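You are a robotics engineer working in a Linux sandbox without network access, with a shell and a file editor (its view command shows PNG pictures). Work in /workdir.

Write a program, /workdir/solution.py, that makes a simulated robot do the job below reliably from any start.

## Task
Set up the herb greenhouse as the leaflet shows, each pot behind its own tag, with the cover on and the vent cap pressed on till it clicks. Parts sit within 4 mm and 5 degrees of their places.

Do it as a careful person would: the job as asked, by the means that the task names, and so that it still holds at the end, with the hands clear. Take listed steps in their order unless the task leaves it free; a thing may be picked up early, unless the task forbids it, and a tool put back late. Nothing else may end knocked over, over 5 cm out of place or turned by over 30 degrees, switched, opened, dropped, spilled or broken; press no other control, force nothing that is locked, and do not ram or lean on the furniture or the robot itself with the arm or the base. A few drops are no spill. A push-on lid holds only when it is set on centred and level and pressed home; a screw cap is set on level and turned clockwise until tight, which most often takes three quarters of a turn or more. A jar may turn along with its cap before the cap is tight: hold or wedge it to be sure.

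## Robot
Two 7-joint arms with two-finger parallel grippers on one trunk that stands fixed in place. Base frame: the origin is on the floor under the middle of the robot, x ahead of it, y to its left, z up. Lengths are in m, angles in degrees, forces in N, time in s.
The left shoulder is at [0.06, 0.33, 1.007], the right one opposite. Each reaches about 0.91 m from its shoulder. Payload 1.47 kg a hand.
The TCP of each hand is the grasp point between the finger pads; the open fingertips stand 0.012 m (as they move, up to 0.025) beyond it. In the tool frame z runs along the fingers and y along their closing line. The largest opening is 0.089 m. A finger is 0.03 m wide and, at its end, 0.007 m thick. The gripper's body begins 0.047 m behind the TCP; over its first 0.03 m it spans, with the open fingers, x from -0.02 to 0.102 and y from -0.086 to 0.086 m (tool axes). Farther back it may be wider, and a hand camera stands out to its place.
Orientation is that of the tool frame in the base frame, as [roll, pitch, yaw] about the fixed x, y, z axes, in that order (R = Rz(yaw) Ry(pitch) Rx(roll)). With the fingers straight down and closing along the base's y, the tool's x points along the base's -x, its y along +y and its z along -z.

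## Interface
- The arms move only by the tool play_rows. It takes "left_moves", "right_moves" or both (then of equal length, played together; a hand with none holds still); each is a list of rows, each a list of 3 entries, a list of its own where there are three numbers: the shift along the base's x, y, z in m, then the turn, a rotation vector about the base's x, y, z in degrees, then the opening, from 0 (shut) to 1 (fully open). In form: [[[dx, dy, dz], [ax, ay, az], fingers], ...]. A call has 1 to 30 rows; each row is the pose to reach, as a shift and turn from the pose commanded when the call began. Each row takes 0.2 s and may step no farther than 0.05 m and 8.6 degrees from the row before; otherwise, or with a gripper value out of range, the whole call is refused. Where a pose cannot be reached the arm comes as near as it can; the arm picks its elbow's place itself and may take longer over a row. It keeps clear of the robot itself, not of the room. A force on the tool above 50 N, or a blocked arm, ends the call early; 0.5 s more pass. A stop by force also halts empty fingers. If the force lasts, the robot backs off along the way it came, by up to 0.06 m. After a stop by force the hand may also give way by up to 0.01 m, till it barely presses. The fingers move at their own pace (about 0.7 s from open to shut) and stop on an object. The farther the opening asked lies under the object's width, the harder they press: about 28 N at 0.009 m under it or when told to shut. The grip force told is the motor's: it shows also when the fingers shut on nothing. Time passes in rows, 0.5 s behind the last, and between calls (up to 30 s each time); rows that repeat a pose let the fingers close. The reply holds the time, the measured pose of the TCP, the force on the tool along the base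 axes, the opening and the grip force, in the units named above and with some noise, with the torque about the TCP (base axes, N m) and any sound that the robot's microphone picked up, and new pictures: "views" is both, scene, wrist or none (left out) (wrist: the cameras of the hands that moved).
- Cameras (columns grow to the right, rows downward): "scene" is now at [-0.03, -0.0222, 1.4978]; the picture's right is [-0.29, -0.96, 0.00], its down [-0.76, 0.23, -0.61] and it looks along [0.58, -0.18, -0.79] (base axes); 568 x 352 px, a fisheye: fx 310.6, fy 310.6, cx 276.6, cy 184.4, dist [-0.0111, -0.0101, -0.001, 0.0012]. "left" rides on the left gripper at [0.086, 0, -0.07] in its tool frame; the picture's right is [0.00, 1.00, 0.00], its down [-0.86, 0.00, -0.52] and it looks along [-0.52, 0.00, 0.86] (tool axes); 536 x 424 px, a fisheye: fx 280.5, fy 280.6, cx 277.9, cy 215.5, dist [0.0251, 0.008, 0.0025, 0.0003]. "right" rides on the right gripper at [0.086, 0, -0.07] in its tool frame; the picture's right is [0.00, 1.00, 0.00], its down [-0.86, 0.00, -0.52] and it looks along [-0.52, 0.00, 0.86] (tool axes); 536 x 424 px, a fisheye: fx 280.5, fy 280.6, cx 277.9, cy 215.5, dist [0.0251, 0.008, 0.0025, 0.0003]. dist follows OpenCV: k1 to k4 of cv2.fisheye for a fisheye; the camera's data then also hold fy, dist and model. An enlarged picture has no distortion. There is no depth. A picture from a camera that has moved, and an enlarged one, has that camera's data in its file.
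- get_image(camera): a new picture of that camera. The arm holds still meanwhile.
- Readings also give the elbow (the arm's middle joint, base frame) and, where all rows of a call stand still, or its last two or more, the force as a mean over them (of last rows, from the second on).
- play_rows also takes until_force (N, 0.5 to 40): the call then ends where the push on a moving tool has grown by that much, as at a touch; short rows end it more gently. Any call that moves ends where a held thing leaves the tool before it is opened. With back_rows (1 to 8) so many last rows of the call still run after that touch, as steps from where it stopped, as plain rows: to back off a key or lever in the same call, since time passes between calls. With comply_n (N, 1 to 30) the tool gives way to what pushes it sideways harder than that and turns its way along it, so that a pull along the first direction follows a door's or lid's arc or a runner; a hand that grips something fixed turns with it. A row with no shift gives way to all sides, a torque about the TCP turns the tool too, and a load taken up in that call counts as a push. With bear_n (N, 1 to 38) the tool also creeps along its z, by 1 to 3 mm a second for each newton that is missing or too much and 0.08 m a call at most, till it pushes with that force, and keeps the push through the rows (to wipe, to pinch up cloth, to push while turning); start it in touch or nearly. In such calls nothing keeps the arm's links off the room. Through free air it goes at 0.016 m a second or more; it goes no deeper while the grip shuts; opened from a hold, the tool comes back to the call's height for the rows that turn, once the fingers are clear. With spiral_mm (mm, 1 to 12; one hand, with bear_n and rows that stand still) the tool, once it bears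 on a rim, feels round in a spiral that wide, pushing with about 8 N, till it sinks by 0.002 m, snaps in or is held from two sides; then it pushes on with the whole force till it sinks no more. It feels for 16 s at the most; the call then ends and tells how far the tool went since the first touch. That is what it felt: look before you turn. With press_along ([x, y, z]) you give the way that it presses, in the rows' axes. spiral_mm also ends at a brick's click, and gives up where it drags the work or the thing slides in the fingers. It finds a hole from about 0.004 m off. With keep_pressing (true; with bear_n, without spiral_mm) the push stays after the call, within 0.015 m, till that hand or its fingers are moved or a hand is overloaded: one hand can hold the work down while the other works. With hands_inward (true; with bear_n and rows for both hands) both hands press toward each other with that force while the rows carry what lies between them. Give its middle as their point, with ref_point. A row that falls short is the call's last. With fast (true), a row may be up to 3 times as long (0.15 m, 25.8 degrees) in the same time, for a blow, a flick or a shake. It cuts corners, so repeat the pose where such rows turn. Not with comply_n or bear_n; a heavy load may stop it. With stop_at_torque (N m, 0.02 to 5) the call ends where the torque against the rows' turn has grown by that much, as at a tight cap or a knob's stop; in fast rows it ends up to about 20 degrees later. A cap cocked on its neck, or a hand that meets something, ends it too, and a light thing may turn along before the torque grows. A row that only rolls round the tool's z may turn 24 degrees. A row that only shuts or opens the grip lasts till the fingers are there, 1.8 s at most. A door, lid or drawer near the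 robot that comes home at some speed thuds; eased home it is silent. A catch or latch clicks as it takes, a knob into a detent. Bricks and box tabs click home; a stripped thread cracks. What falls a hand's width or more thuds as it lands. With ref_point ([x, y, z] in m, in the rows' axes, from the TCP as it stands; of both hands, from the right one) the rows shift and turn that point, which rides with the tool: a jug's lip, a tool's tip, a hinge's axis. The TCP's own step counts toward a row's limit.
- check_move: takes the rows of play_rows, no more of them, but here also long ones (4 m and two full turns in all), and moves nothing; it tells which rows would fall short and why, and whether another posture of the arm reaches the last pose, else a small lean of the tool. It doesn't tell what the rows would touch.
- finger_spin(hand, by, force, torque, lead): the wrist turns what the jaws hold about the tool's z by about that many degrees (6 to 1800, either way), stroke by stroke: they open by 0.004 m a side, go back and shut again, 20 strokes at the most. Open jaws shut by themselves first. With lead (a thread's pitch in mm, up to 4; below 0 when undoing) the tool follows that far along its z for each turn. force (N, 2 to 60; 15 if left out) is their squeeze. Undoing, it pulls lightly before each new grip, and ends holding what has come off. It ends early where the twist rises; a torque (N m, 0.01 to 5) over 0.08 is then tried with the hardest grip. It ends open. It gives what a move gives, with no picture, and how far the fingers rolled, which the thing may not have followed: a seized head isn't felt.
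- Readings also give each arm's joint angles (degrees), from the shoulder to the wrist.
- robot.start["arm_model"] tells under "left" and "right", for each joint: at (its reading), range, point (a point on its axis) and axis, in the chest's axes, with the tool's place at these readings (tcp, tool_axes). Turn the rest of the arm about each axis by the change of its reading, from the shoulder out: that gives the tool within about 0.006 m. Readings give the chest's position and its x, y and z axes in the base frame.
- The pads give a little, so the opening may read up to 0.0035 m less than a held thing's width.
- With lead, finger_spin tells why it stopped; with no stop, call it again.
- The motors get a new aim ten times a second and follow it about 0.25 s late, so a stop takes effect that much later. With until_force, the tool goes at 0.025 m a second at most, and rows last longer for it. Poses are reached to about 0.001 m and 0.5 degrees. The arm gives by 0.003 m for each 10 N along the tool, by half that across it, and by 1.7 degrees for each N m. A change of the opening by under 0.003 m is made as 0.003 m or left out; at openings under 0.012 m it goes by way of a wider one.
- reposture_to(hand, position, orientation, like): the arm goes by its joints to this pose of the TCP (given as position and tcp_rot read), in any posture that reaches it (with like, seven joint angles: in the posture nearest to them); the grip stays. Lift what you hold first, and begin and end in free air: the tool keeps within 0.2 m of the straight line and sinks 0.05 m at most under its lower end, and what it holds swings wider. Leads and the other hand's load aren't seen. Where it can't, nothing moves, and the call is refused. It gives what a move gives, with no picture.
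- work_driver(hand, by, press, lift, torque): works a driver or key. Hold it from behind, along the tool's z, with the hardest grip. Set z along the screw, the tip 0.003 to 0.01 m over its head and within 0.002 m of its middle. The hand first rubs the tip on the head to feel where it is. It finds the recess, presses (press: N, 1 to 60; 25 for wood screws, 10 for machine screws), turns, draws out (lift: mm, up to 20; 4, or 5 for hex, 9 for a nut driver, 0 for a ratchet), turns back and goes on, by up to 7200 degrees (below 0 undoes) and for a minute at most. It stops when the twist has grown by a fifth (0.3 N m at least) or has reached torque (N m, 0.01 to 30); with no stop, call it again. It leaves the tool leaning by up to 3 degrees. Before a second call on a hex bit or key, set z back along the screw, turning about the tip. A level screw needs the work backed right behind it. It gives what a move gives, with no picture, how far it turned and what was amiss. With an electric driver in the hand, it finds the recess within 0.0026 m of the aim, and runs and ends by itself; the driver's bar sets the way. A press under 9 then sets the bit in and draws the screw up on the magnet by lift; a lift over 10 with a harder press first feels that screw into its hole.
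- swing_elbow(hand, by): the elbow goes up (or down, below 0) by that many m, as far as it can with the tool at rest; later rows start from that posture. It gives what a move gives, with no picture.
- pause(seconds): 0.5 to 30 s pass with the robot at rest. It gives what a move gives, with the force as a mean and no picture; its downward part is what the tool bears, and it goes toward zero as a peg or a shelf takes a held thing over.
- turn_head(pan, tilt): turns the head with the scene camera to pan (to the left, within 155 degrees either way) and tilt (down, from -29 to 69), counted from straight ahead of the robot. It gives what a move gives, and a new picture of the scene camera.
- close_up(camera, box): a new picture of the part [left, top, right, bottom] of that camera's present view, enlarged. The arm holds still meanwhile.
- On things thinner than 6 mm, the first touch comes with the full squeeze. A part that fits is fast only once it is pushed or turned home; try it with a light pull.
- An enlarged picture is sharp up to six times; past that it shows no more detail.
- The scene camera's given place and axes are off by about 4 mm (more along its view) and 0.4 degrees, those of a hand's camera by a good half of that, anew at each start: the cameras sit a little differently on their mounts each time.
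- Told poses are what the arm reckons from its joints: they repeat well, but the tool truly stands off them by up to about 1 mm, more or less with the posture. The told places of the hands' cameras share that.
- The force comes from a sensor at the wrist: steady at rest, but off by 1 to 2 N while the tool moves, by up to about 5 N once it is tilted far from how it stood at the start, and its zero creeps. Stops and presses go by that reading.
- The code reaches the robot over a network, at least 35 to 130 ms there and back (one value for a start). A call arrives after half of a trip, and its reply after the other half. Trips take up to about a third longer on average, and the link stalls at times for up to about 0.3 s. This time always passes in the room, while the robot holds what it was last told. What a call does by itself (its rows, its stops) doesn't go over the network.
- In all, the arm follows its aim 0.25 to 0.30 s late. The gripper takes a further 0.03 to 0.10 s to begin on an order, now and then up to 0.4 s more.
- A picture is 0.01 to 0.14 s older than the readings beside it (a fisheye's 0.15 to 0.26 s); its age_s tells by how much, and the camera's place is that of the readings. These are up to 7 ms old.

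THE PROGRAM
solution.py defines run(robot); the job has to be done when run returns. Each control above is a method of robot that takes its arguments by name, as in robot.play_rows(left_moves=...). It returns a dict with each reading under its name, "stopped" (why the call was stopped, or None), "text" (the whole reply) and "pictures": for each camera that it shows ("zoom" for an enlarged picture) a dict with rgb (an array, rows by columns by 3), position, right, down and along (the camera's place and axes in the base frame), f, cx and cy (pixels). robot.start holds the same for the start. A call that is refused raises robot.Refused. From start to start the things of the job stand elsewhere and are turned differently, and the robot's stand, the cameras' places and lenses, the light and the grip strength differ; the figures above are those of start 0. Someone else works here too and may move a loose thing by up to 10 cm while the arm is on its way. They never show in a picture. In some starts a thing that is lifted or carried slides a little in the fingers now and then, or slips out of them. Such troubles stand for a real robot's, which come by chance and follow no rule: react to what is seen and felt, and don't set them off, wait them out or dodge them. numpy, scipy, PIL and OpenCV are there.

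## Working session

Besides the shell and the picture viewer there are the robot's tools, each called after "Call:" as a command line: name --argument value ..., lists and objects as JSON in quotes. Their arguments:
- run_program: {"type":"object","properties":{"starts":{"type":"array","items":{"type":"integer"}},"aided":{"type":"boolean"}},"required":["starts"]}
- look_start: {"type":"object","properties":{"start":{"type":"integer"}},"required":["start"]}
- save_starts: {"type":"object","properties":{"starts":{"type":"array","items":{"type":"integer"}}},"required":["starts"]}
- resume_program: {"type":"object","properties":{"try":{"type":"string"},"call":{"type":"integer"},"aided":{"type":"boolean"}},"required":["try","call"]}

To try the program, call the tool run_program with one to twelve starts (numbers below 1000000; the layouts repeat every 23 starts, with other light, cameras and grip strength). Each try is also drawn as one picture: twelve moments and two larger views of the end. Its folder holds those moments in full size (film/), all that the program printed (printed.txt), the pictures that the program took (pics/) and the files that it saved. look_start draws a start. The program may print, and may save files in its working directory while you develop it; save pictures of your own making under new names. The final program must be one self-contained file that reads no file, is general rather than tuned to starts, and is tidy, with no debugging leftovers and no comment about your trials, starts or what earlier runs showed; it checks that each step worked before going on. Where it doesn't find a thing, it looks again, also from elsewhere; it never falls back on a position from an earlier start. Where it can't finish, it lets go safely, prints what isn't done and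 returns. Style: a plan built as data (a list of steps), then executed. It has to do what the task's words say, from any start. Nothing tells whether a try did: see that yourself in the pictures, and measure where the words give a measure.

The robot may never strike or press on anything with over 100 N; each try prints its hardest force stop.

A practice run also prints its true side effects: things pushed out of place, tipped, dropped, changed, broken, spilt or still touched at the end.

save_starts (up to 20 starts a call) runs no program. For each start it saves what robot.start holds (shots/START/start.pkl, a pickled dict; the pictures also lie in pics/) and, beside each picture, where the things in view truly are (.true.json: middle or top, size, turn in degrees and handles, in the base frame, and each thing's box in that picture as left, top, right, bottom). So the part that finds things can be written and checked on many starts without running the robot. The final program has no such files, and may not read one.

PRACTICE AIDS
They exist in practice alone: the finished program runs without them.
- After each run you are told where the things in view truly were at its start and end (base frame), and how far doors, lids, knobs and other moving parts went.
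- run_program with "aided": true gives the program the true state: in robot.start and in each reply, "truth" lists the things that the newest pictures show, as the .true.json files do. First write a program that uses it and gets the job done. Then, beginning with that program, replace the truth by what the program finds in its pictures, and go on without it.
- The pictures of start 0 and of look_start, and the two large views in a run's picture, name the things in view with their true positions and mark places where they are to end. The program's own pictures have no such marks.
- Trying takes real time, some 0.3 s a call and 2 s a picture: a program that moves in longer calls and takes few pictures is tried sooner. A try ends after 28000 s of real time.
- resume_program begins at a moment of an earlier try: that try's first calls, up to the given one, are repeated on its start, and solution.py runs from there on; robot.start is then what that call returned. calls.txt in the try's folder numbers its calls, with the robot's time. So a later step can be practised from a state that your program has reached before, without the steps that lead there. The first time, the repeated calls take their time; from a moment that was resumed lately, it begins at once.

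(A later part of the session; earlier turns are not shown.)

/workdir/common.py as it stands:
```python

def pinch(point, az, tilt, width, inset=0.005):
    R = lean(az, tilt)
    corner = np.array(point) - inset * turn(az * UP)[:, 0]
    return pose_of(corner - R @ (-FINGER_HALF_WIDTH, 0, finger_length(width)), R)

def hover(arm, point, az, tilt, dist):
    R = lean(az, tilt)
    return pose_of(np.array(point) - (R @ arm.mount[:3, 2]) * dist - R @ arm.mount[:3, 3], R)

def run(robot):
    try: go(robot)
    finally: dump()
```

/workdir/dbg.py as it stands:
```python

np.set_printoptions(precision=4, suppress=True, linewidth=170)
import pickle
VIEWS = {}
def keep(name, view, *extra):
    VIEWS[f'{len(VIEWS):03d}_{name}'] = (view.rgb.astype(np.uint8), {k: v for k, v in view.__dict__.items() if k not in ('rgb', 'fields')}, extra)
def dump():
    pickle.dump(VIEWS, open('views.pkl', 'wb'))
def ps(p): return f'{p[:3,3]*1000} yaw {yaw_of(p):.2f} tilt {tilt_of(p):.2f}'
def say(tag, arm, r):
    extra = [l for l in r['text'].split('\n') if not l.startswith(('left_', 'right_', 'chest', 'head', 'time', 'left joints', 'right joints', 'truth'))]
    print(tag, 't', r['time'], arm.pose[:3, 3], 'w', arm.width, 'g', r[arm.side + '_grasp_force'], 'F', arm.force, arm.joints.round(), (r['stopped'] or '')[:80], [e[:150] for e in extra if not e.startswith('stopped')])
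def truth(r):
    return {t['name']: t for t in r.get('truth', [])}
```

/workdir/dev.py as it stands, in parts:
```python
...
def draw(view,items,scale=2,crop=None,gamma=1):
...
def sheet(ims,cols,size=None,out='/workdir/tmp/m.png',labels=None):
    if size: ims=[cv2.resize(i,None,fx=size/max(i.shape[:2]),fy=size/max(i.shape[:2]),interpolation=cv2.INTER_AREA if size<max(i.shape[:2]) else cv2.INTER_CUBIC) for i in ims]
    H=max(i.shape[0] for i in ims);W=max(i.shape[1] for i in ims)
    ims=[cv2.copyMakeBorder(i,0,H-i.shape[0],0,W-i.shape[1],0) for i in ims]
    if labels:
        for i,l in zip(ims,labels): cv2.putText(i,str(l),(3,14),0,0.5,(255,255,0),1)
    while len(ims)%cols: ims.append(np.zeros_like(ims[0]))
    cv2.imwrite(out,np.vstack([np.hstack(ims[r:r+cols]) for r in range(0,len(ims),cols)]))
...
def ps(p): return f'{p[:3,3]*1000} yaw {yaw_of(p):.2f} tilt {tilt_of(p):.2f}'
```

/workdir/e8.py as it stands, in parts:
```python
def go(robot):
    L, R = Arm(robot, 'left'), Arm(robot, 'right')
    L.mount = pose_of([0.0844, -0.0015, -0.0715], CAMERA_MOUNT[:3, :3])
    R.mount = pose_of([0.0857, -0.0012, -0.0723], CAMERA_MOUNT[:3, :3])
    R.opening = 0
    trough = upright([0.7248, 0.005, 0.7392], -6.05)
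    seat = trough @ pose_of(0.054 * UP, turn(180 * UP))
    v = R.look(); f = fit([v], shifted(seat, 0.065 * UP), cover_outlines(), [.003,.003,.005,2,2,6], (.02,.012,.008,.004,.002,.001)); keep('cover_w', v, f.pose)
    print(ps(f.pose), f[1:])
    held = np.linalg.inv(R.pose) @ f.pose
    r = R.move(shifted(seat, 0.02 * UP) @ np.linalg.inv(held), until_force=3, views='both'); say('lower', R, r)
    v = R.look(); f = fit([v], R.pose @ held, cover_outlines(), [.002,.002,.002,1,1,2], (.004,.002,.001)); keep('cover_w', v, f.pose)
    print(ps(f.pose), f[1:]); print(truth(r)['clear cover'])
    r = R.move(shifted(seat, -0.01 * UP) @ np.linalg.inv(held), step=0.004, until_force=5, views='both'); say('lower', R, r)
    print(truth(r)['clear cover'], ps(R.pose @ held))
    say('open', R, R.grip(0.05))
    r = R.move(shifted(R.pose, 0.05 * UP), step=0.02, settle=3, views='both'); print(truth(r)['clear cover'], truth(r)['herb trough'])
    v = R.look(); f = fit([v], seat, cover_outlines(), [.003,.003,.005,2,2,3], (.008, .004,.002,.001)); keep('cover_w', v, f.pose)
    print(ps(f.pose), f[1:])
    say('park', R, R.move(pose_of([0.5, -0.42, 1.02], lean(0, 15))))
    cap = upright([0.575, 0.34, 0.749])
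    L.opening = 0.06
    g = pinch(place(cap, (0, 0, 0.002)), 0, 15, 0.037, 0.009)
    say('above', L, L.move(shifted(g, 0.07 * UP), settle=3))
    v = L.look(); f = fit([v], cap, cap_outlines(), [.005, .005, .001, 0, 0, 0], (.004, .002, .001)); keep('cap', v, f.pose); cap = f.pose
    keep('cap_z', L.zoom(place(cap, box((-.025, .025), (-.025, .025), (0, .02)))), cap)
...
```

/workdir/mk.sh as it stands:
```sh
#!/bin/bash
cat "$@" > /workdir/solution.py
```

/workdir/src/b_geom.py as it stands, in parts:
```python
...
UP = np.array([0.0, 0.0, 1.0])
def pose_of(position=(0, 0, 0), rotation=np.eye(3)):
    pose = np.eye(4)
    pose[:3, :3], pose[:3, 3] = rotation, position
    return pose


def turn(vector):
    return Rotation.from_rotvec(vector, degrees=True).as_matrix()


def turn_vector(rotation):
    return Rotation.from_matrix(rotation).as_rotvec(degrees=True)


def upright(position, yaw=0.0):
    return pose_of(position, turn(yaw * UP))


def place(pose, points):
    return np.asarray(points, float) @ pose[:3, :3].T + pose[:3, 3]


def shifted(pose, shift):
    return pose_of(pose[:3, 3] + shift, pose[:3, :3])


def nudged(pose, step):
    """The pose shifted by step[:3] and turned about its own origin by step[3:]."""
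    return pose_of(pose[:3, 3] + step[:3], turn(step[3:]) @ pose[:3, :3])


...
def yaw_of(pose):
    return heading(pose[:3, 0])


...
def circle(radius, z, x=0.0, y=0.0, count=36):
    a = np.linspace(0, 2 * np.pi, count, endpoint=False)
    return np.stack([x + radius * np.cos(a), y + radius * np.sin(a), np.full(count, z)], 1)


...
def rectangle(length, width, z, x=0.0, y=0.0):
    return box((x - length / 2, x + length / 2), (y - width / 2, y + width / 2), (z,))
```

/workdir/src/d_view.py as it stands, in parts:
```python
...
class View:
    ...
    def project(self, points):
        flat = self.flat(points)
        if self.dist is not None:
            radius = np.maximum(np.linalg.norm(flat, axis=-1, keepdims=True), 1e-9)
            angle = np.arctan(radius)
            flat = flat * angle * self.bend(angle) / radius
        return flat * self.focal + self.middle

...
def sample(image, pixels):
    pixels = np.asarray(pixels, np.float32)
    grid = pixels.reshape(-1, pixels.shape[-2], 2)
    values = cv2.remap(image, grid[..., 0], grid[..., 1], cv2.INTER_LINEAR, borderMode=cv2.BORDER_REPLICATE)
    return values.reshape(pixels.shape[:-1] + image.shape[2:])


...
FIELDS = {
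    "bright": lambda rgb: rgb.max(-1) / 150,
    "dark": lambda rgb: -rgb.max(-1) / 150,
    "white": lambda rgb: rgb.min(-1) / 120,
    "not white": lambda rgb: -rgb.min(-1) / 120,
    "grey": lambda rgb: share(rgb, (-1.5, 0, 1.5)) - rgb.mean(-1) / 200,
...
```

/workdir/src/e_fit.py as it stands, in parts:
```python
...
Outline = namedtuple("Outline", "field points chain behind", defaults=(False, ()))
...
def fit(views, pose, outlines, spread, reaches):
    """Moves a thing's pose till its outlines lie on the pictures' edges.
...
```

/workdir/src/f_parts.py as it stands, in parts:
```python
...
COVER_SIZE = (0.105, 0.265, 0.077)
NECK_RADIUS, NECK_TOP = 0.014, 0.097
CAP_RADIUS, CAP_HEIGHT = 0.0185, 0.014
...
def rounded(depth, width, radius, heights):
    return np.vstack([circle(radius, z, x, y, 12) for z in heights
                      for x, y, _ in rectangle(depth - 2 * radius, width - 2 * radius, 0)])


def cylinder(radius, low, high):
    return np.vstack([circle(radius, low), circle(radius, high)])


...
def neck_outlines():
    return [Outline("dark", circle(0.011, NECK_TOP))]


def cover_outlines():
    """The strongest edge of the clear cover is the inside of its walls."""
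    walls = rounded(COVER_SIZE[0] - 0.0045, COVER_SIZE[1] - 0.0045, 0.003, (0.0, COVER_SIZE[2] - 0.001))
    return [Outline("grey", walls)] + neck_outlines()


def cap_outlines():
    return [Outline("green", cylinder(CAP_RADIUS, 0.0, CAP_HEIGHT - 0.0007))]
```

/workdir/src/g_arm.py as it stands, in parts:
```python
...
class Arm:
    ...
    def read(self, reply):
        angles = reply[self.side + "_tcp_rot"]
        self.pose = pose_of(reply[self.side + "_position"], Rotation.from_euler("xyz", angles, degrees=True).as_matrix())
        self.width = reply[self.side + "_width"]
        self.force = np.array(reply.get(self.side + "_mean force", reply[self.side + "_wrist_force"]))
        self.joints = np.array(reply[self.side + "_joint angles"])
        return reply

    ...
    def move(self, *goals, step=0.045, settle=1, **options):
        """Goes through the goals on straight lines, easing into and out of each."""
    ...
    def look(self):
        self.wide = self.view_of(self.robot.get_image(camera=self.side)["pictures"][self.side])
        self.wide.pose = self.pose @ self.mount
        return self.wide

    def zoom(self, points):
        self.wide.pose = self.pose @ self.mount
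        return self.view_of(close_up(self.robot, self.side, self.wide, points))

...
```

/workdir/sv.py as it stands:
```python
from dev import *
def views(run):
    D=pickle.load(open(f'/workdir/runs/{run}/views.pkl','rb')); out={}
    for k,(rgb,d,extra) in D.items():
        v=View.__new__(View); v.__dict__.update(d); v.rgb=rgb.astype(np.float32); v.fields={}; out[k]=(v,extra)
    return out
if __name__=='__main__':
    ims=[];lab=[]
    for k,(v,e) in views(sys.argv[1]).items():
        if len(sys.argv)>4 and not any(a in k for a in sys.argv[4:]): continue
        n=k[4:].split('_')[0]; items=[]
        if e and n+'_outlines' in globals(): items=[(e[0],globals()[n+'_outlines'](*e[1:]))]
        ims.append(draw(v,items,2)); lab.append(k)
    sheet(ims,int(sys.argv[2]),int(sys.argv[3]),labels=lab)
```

View /workdir/tmp/m.png

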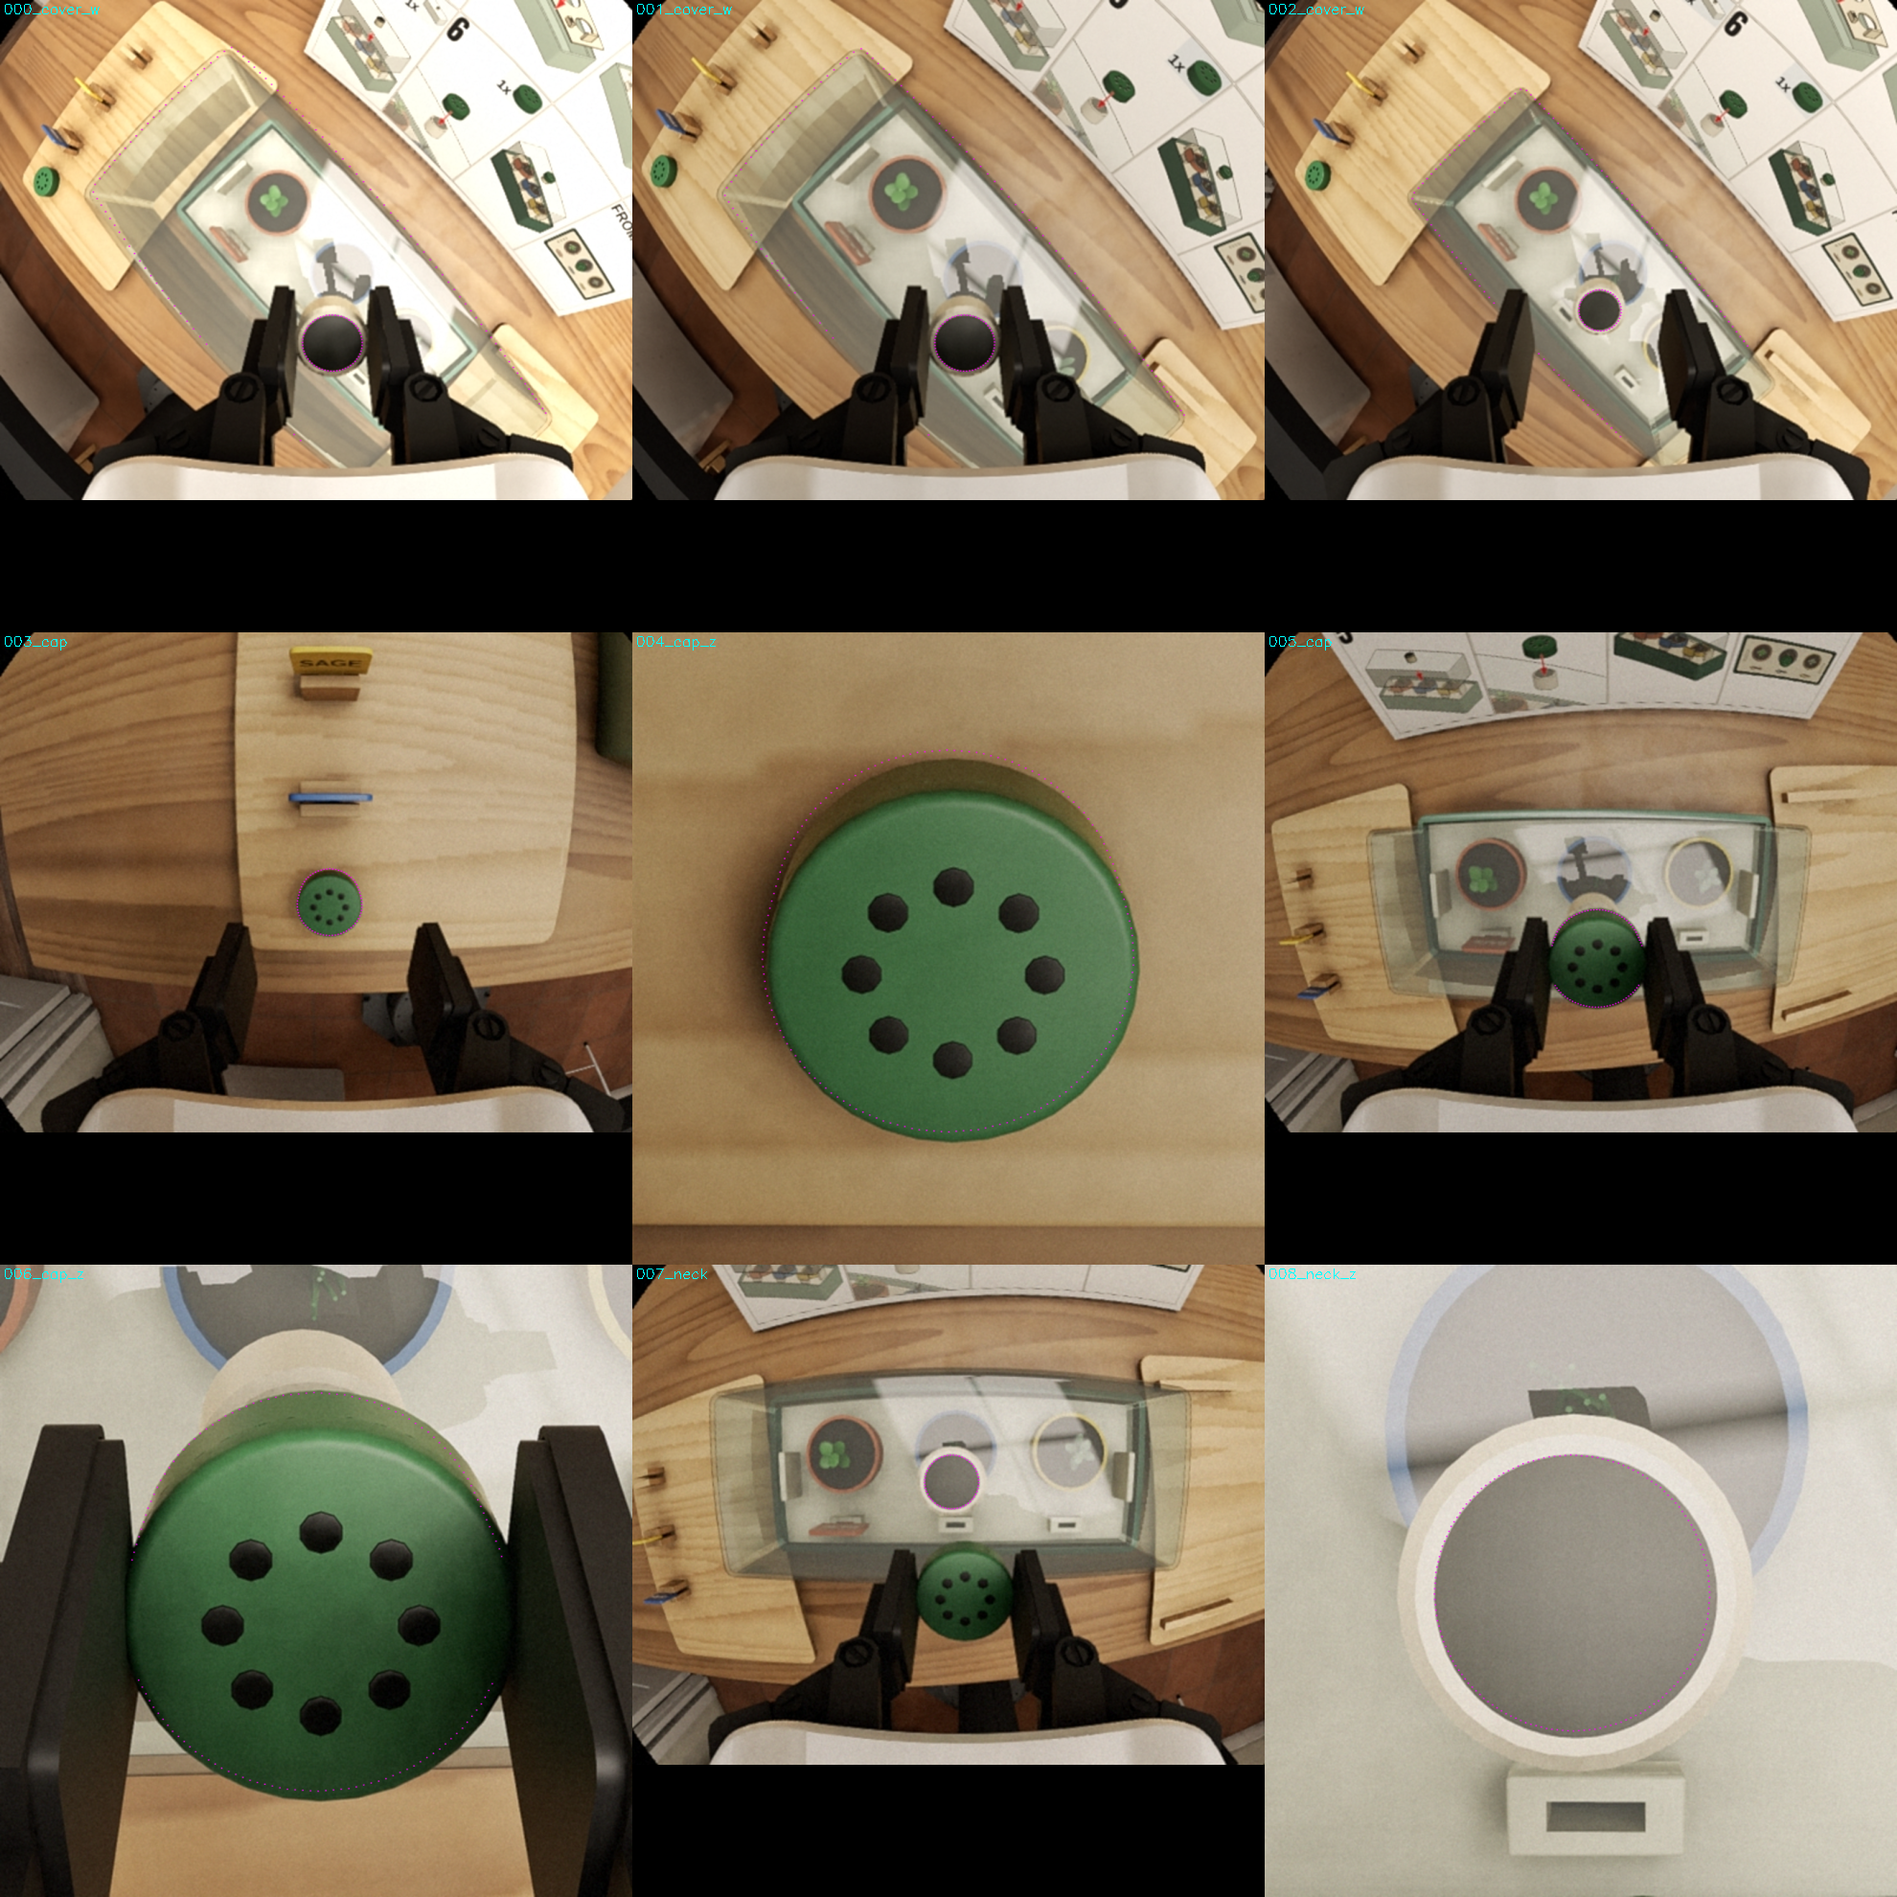

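```bash
cd /workdir; cat > t.py <<'EOF'
from sv import *
import time
V=views('012_start0'); W=views('011_start0')
def pivoted(outlines,p): return [o._replace(points=o.points-p,behind=[b-p for b in o.behind]) for o in outlines]
piv=np.array([0,0,.087]); O=pivoted(cover_outlines(),piv)
for v,z in ((V['000_cover_w'][0],.858),(V['001_cover_w'][0],.813),(W['013_cover_w'][0],.858),(W['012_cover_w'][0],None)):
    g=upright([.7248,.005,z+.087],174) if z else W['012_cover_w'][1][0]@pose_of(piv)
    t=time.time()
    for dy in (-9,-6,-3,0,3,6,9):
        f=fit([v],nudged(g,np.r_[0,0,0,0,0,dy]),O,[.002,.002,.003,1,1,2],(.005,.003,.002,.001,.001))
        print(dy,ps(f.pose),turn_vector(f.pose[:3,:3]@turn(yaw_of(f.pose)*UP).T).round(1),np.round(f[1:],2))
    print(time.time()-t)
EOF
python t.py
```

```text
-9 [724.2718   4.6924 944.707 ] yaw 172.82 tilt 2.38 [-1.5 -1.9 -0. ] [0.74 0.74]
-6 [724.2884   4.7    944.749 ] yaw 172.89 tilt 2.42 [-1.5 -1.9 -0. ] [0.76 0.74]
-3 [724.2864   4.6943 944.7009] yaw 172.95 tilt 2.42 [-1.5 -1.9 -0. ] [0.75 0.74]
0 [724.1674   4.6604 944.3973] yaw 173.24 tilt 2.10 [-1.3 -1.6 -0. ] [0.71 0.74]
3 [724.3707   4.735  945.0976] yaw 173.92 tilt 2.31 [-1.5 -1.8 -0. ] [0.73 0.73]
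6 [724.1129   4.7297 945.3984] yaw 175.19 tilt 1.38 [-1.4  0.3  0. ] [0.68 0.73]
9 [723.784    4.7402 943.9883] yaw -176.40 tilt 0.20 [-0.2 -0.1 -0. ] [0.51 0.76]
0.09197807312011719
-9 [724.7266   4.8373 900.3553] yaw 165.98 tilt 0.67 [-0.2 -0.6 -0. ] [0.5  0.67]
-6 [724.7998   4.87   900.6287] yaw 175.01 tilt 0.66 [-0.4 -0.5 -0. ] [0.85 0.74]
-3 [724.8019   4.8908 900.7032] yaw 175.03 tilt 0.64 [-0.4 -0.5 -0. ] [0.84 0.74]
0 [724.8089   4.8838 900.6602] yaw 175.04 tilt 0.63 [-0.3 -0.5 -0. ] [0.84 0.74]
3 [724.8035   4.8812 900.6299] yaw 175.06 tilt 0.62 [-0.3 -0.5 -0. ] [0.84 0.74]
6 [724.8045   4.877  900.6033] yaw 175.07 tilt 0.63 [-0.3 -0.6 -0. ] [0.85 0.74]
9 [724.7971   4.8782 900.5745] yaw 175.13 tilt 0.63 [-0.2 -0.6 -0. ] [0.83 0.74]
0.09180068969726562
-9 [724.6782   4.5931 944.224 ] yaw 167.57 tilt 1.09 [-1.1  0.  -0. ] [0.77 0.7 ]
-6 [724.6832   4.587  944.2014] yaw 167.59 tilt 1.07 [-1.1  0.  -0. ] [0.77 0.7 ]
-3 [724.6765   4.5927 944.1744] yaw 167.60 tilt 1.07 [-1.1  0.  -0. ] [0.77 0.7 ]
0 [724.6737   4.5904 944.1793] yaw 167.61 tilt 1.07 [-1.1  0.  -0. ] [0.78 0.7 ]
3 [723.8777   4.3852 940.7292] yaw 172.17 tilt 0.31 [-0.3  0.2  0. ] [0.51 0.75]
6 [723.9137   4.4538 940.8042] yaw 179.09 tilt 0.07 [ 0.1  0.  -0. ] [0.43 0.75]
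9 [724.079    4.5845 941.1577] yaw -176.51 tilt 0.57 [ 0.3 -0.5  0. ] [0.39 0.77]
0.09108757972717285
-9 [ 675.0703 -368.5261  946.9034] yaw 92.47 tilt 2.18 [-2.2  0.2 -0. ] [0.83 0.75]
-6 [ 675.0721 -368.5263  946.9004] yaw 92.47 tilt 2.18 [-2.2  0.2 -0. ] [0.83 0.75]
-3 [ 675.1262 -368.5432  947.0927] yaw 92.49 tilt 2.00 [-2.   0.1 -0. ] [0.81 0.75]
0 [ 675.2334 -368.8398  949.4684] yaw 92.35 tilt 1.02 [0.1 1.  0. ] [0.79 0.72]
3 [ 675.2375 -368.8418  949.4318] yaw 92.37 tilt 1.01 [0.1 1.  0. ] [0.8  0.72]
6 [ 675.2374 -368.846   949.4326] yaw 92.37 tilt 1.01 [0.1 1.  0. ] [0.79 0.72]
9 [ 675.1072 -368.268   946.9169] yaw 93.14 tilt 0.49 [-0.5  0.1 -0. ] [0.78 0.75]
0.09299564361572266
```

```bash
cd /workdir; cat > t.py <<'EOF'
from sv import *
W=views('011_start0')
ims=[]
def rect(v,pose,z,res=0.00025):
    Y,X=np.meshgrid(np.arange(.15,-.15,-res),np.arange(.07,-.07,-res))
    P=np.stack([X,Y,np.full_like(Y,z)],-1)
    im=sample(v.rgb,v.project(place(pose,P)))[:,:,::-1].astype(np.uint8).copy()
    for x,y,_ in rectangle(.105,.265,0): cv2.drawMarker(im,(int((.15-y)/res),int((.07-x)/res)),(255,0,255),0,40)
    for x,y in ((.0525,0),(-.0525,0),(0,.1325),(0,-.1325)): cv2.drawMarker(im,(int((.15-y)/res),int((.07-x)/res)),(255,0,255),0,20)
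    return im
p=upright([.6748,-.3684,.749],92.35)
for k in ('001_cover_w','005_cover_w','011_cover_w'):
    ims.append(rect(W[k][0],p,.074))
sheet(ims,1)
EOF
python t.py
```

```text
(no output)
```

View /workdir/tmp/m.png

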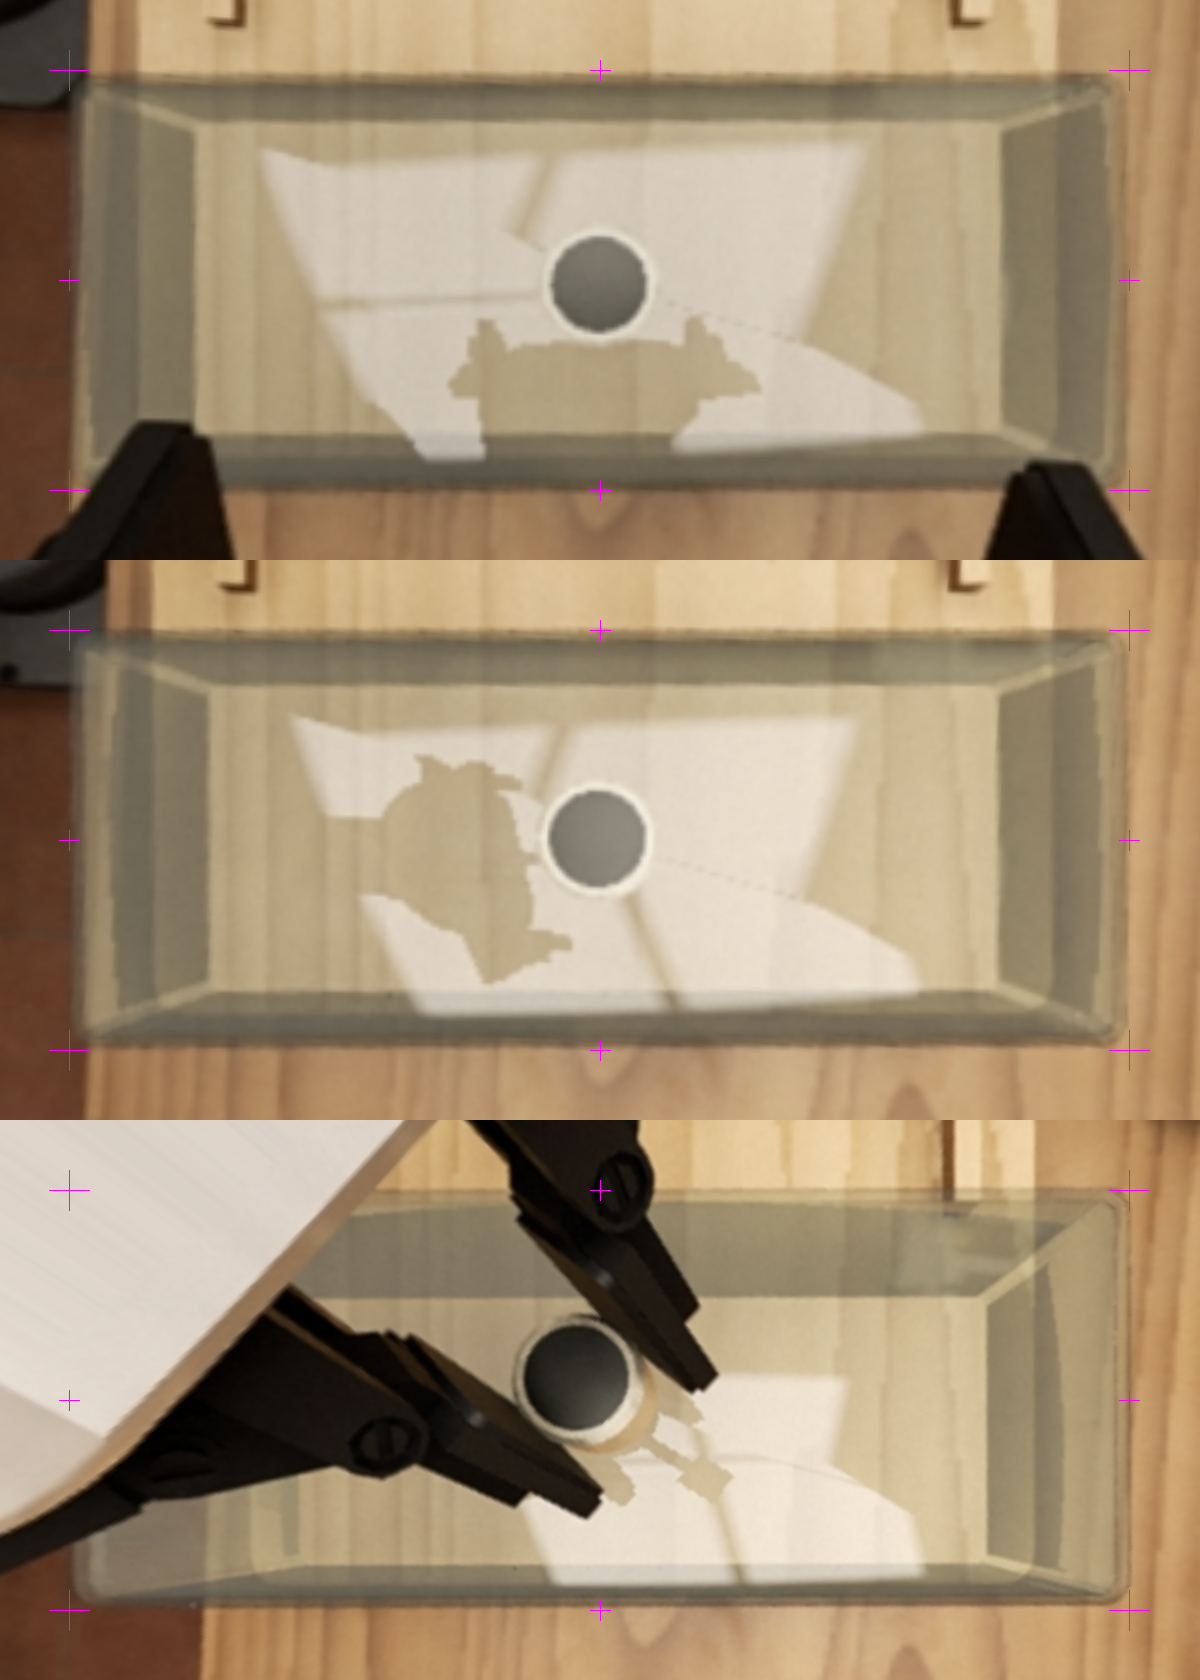

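```bash
cd /workdir; cat > t.py <<'EOF'
from sv import *
import time
V=views('012_start0'); W=views('011_start0')
FIELDS['clear']=lambda rgb: rgb.mean(-1)/150
ks=[k for k in W if 'cover_w' in k]
vs=[W[k][0] for k in ks[:6]]; p0=upright([.6748,-.3684,.749],92.35)
for w in (.001,.0015,.002,.0025):
    f=fit(vs,p0,[Outline('clear',rectangle(.105-2*w,.265-2*w,0))],[.003,.003,.003,0,0,2],(.002,.001,.001)); print(w,ps(f.pose),f[1:])
def shell(H,r,ins=0):
    return np.vstack([rounded(.105-2*i-2*ins,.265-2*i-2*ins,.005-i,(z,)) for i,z in ((0,0),(0,H-r),(.3*r,H-.3*r),(r,H))])
for H in (.073,.075,.077):
  for r in (.002,.004):
   for ins in (0,.0005,.001):
    f=fit(vs,p0,[Outline('grey',shell(H,r,ins))],[.003,.003,.003,0,0,2],(.002,.001,.001)); print(H,r,ins,ps(f.pose),f[1:])
EOF
python t.py
```

```text
0.001 [ 674.2484 -368.0711  747.6788] yaw 92.28 tilt 0.00 (0.7895902547065338, 0.940625)
0.0015 [ 674.3336 -367.9077  749.1519] yaw 92.34 tilt 0.00 (0.8394241417497231, 0.940625)
0.002 [ 674.479  -367.8716  750.9583] yaw 92.39 tilt 0.00 (0.8914728682170543, 0.940625)
0.0025 [ 674.4516 -367.9135  752.9922] yaw 92.44 tilt 0.00 (0.8844444444444445, 0.9375)
0.073 0.002 0 [ 677.4979 -368.6068  744.7105] yaw 92.30 tilt 0.00 (0.7269544924154026, 0.8927083333333333)
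0.073 0.002 0.0005 [ 676.9067 -368.6766  746.6997] yaw 92.34 tilt 0.00 (0.7409568261376897, 0.8927083333333333)
0.073 0.002 0.001 [ 676.2797 -368.7775  748.7701] yaw 92.35 tilt 0.00 (0.7772567409144197, 0.8885416666666667)
0.073 0.004 0 [ 677.276  -368.6114  746.6942] yaw 92.30 tilt 0.00 (0.7246207701283547, 0.8927083333333333)
0.073 0.004 0.0005 [ 676.7831 -368.6972  748.6312] yaw 92.34 tilt 0.00 (0.7461988304093568, 0.890625)
0.073 0.004 0.001 [ 676.2067 -368.8004  750.7196] yaw 92.37 tilt 0.00 (0.7831184056271981, 0.8885416666666667)
0.075 0.002 0 [ 673.9169 -367.3951  749.2012] yaw 92.38 tilt 0.00 (0.5988304093567252, 0.890625)
0.075 0.002 0.0005 [ 674.0394 -367.6849  750.2218] yaw 92.42 tilt 0.00 (0.6112412177985949, 0.8895833333333333)
0.075 0.002 0.001 [ 676.333  -368.7717  746.8017] yaw 92.36 tilt 0.00 (0.776084407971864, 0.8885416666666667)
0.075 0.004 0 [ 677.2773 -368.6124  744.6848] yaw 92.31 tilt 0.00 (0.7234539089848308, 0.8927083333333333)
0.075 0.004 0.0005 [ 676.8451 -368.6894  746.6284] yaw 92.34 tilt 0.00 (0.7453271028037384, 0.8916666666666667)
0.075 0.004 0.001 [ 676.2113 -368.7905  748.7664] yaw 92.36 tilt 0.00 (0.7868852459016393, 0.8895833333333333)
0.077 0.002 0 [ 673.9206 -367.3983  747.2122] yaw 92.39 tilt 0.00 (0.6, 0.890625)
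0.077 0.002 0.0005 [ 674.0394 -367.6792  748.228 ] yaw 92.42 tilt 0.00 (0.6093567251461989, 0.890625)
0.077 0.002 0.001 [ 674.1346 -368.0333  749.0259] yaw 92.43 tilt 0.00 (0.6427732079905993, 0.8864583333333333)
0.077 0.004 0 [ 674.02   -367.4715  748.8599] yaw 92.40 tilt 0.00 (0.5995316159250585, 0.8895833333333333)
0.077 0.004 0.0005 [ 674.0986 -367.7576  749.8627] yaw 92.43 tilt 0.00 (0.6236811254396248, 0.8885416666666667)
0.077 0.004 0.001 [ 676.1462 -368.7846  746.8355] yaw 92.36 tilt 0.00 (0.7831184056271981, 0.8885416666666667)
```

```bash
cd /workdir; cat > t.py <<'EOF'
from sv import *
import time
V=views('012_start0'); W=views('011_start0')
FIELDS['clear']=lambda rgb: rgb.mean(-1)/150
def pivoted(outlines,p): return [o._replace(points=o.points-p,behind=[b-p for b in o.behind]) for o in outlines]
piv=np.array([0,0,.087])
foot=[Outline('clear',rectangle(.101,.261,0.0015))]
ims=[]
for name,O in (('foot',foot+neck_outlines()),('both',foot+cover_outlines())):
  O=pivoted(O,piv); print(name)
  for v,z in ((V['000_cover_w'][0],.858),(V['001_cover_w'][0],.813),(V['002_cover_w'][0],.795),(W['013_cover_w'][0],.858),(W['014_cover_w'][0],.810),(W['012_cover_w'][0],None)):
    g=upright([.7248,.005,z+.087],174) if z else W['012_cover_w'][1][0]@pose_of(piv)
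    fs=[fit([v],nudged(g,np.r_[0,0,0,0,0,dy]),O,[.002,.002,.003,1,1,2],(.005,.003,.002,.001,.001)) for dy in (-9,-6,-3,0,3,6,9)]
    f=max(fs,key=lambda f:f.support)
    print(ps(f.pose),turn_vector(f.pose[:3,:3]@turn(yaw_of(f.pose)*UP).T).round(1),np.round([f.support for f in fs],2))
    if name=='both': ims.append(draw(v,[(f.pose,O)],2))
sheet(ims,3,660)
EOF
python t.py
```

```text
foot
[723.9095   4.9426 944.5784] yaw 174.18 tilt 0.23 [ 0.2 -0.1  0. ] [0.5  0.56 0.91 0.91 0.91 0.48 0.49]
[726.4486   4.7513 906.0121] yaw 175.04 tilt 4.36 [-3.6 -2.5 -0.1] [0.59 0.58 0.65 0.65 0.56 0.55 0.51]
[725.2084   4.7786 884.0887] yaw 174.34 tilt 0.25 [ 0.2 -0.1  0. ] [0.6  0.62 0.91 0.96 0.96 0.94 0.91]
[723.9721   4.4817 940.9836] yaw 167.71 tilt 0.12 [-0.1 -0.1 -0. ] [0.91 0.91 0.91 0.65 0.45 0.44 0.44]
[723.1776   4.3401 890.5873] yaw 173.86 tilt 1.29 [-0.8 -1.  -0. ] [0.81 0.8  0.83 0.87 0.89 0.9  0.9 ]
[ 674.9156 -367.9777  946.0729] yaw 92.50 tilt 0.14 [ 0.  -0.1 -0. ] [0.53 0.54 0.98 0.98 0.98 0.98 0.49]
both
[724.0344   5.0451 945.309 ] yaw 174.24 tilt 0.13 [ 0.1 -0.1  0. ] [0.37 0.68 0.77 0.77 0.76 0.76 0.38]
[724.6086   5.2722 901.1887] yaw 175.67 tilt 2.11 [ 1.2  1.7 -0. ] [0.45 0.58 0.61 0.6  0.73 0.78 0.51]
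[725.6789   4.7622 885.1678] yaw 174.58 tilt 0.27 [-0.   0.3  0. ] [0.33 0.53 0.75 0.75 0.75 0.75 0.77]
[724.2999   4.6434 942.1013] yaw 167.89 tilt 0.30 [-0.3 -0.  -0. ] [0.76 0.76 0.77 0.48 0.29 0.3  0.28]
[723.5427   5.141  893.8094] yaw 167.77 tilt 0.32 [-0.3 -0.  -0. ] [0.71 0.71 0.71 0.57 0.6  0.52 0.32]
[ 675.2887 -368.6176  947.9554] yaw 92.81 tilt 0.41 [0.1 0.4 0. ] [0.51 0.5  0.79 0.8  0.81 0.8  0.81]
```

View /workdir/tmp/m.png

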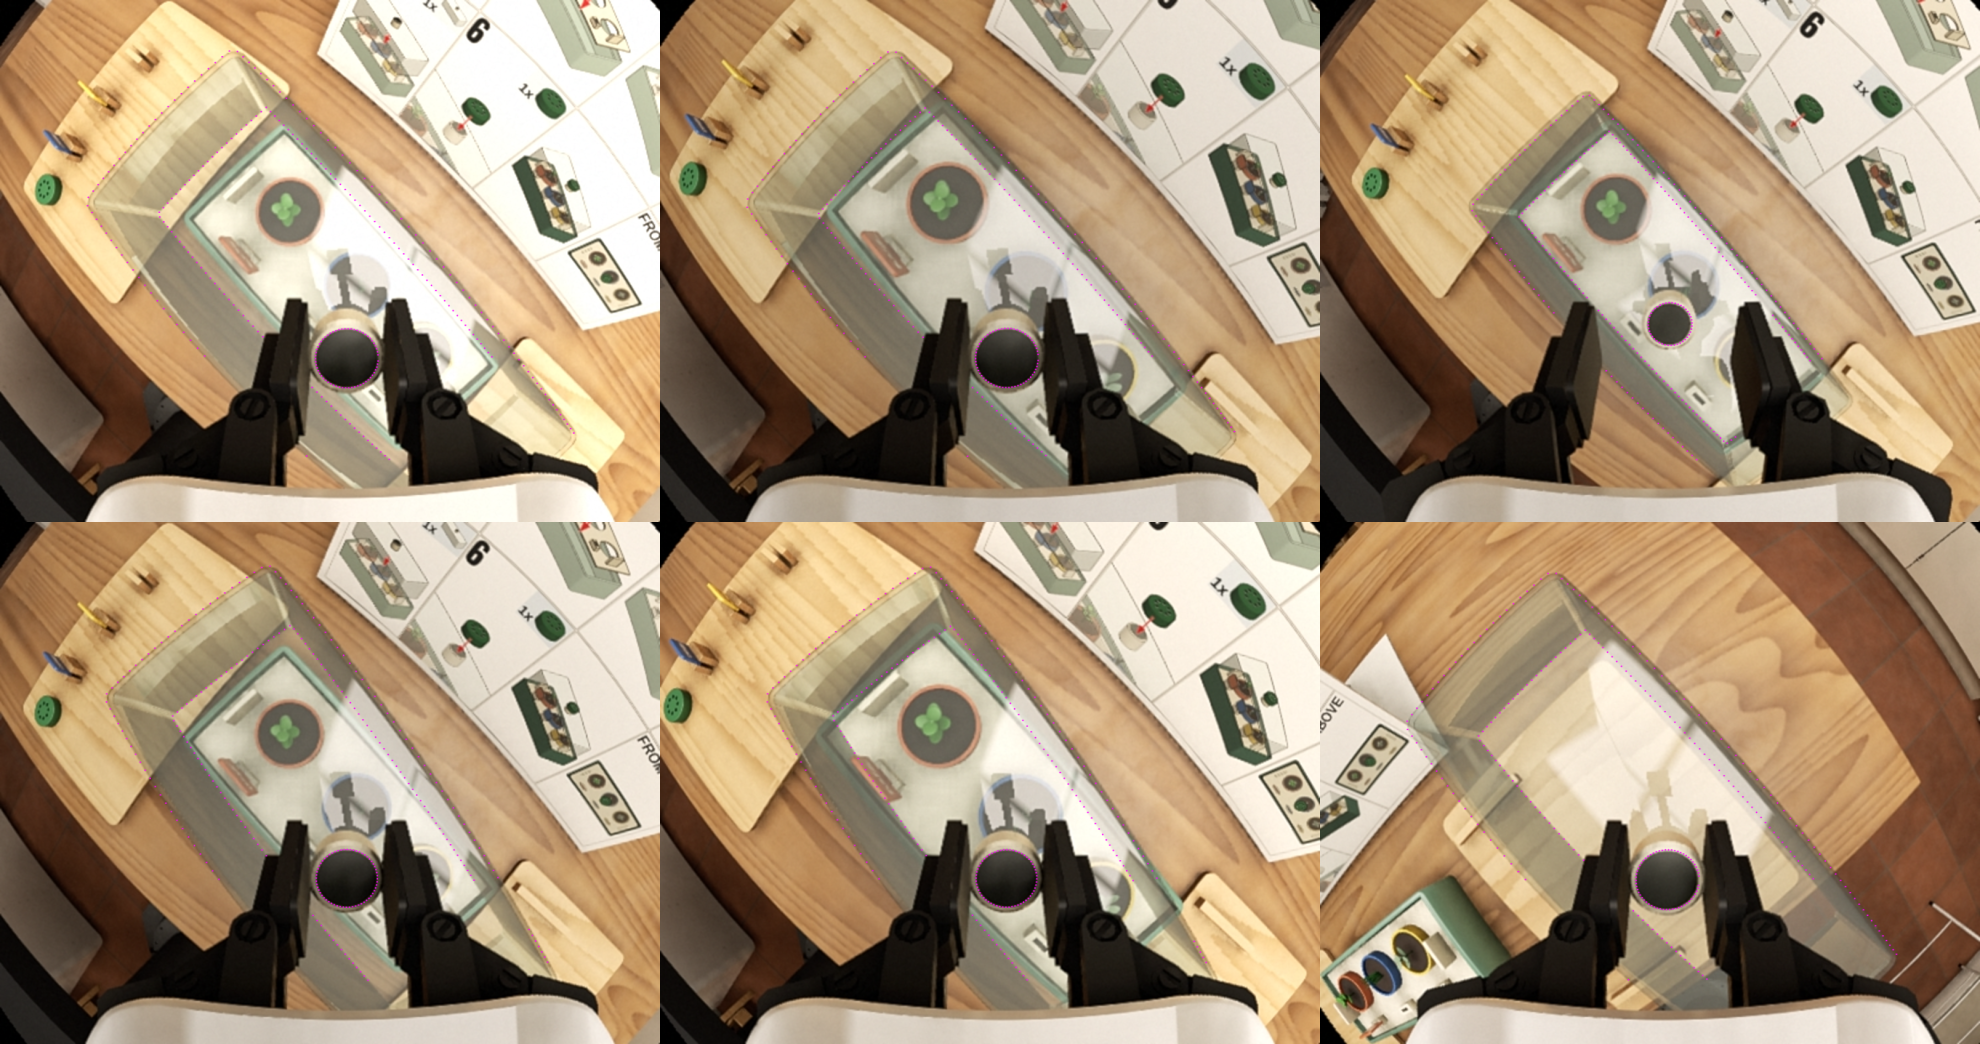

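```bash
cd /workdir
python - <<'EOF'
s=open('src/f_parts.py').read()
a=s.index("def cover_outlines"); b=s.index("def cap_outlines")
s=s[:a]+'''def cover_outlines():
    """The lower edge of the clear cover's walls, seen through its roof."""
    return [Outline("light", rectangle(COVER_SIZE[0] - 0.004, COVER_SIZE[1] - 0.004, 0.0015))] + neck_outlines()


def roof_outlines():
    walls = rounded(COVER_SIZE[0] - 0.004, COVER_SIZE[1] - 0.004, 0.003, (0.0, COVER_SIZE[2] - 0.001))
    return [Outline("grey", walls)] + neck_outlines()


'''+s[b:]
s=s.replace('''[Outline("green", cylinder(CAP_RADIUS, 0.0, CAP_HEIGHT - 0.0007))]''','''[Outline("green", circle(CAP_RADIUS - 0.0002, CAP_HEIGHT - 0.001))]''')
open('src/f_parts.py','w').write(s)
s=open('src/d_view.py').read()
s=s.replace('''    "dark":''','''    "light": lambda rgb: rgb.mean(-1) / 150,
    "dark":''')
open('src/d_view.py','w').write(s)
s=open('e8.py').read()
s=s.replace("[.003,.003,.005,2,2,6], (.02,.012,.008,.004,.002,.001))","[.002,.002,.003,1,1,2], (.005,.003,.002,.001))")
s=s.replace("v = R.look(); f = fit([v], seat, cover_outlines()","v = R.look(); f = fit([v], seat, roof_outlines()")
s+='''
    top = f.pose @ pose_of(NECK_TOP * UP, turn(180 * UP))
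    v = L.zoom(place(L.pose @ held, cylinder(0.025, 0, 0.014)))
    f = fit([v], L.pose @ held, cap_outlines(), [.003, .003, .001, 0, 0, 0], (.004, .002, .001, .0005)); keep('cap', v, f.pose)
    print('cap', ps(f.pose), ps(L.pose @ held), f[1:]); held = np.linalg.inv(L.pose) @ f.pose
    r = L.move(shifted(top, 0.006 * UP) @ np.linalg.inv(held), step=0.02, settle=3, views='both'); say('over', L, r)
    print(truth(r)['vent cap'], truth(r)['clear cover'])
    for F in (3, 6, 10, 10, 10):
        r = L.move(shifted(L.aim, -0.02 * UP), step=0.002, until_force=F, views='both'); say('press', L, r)
        print(truth(r)['vent cap'], truth(r)['clear cover'], ps(np.linalg.inv(top) @ L.pose @ held))
        print(r['text'])
        if 'click' in r['text']: break
'''
open('e8.py','w').write(s)
EOF
./mk.sh src/*.py dbg.py common.py e8.py
```

```text
(no output)
```

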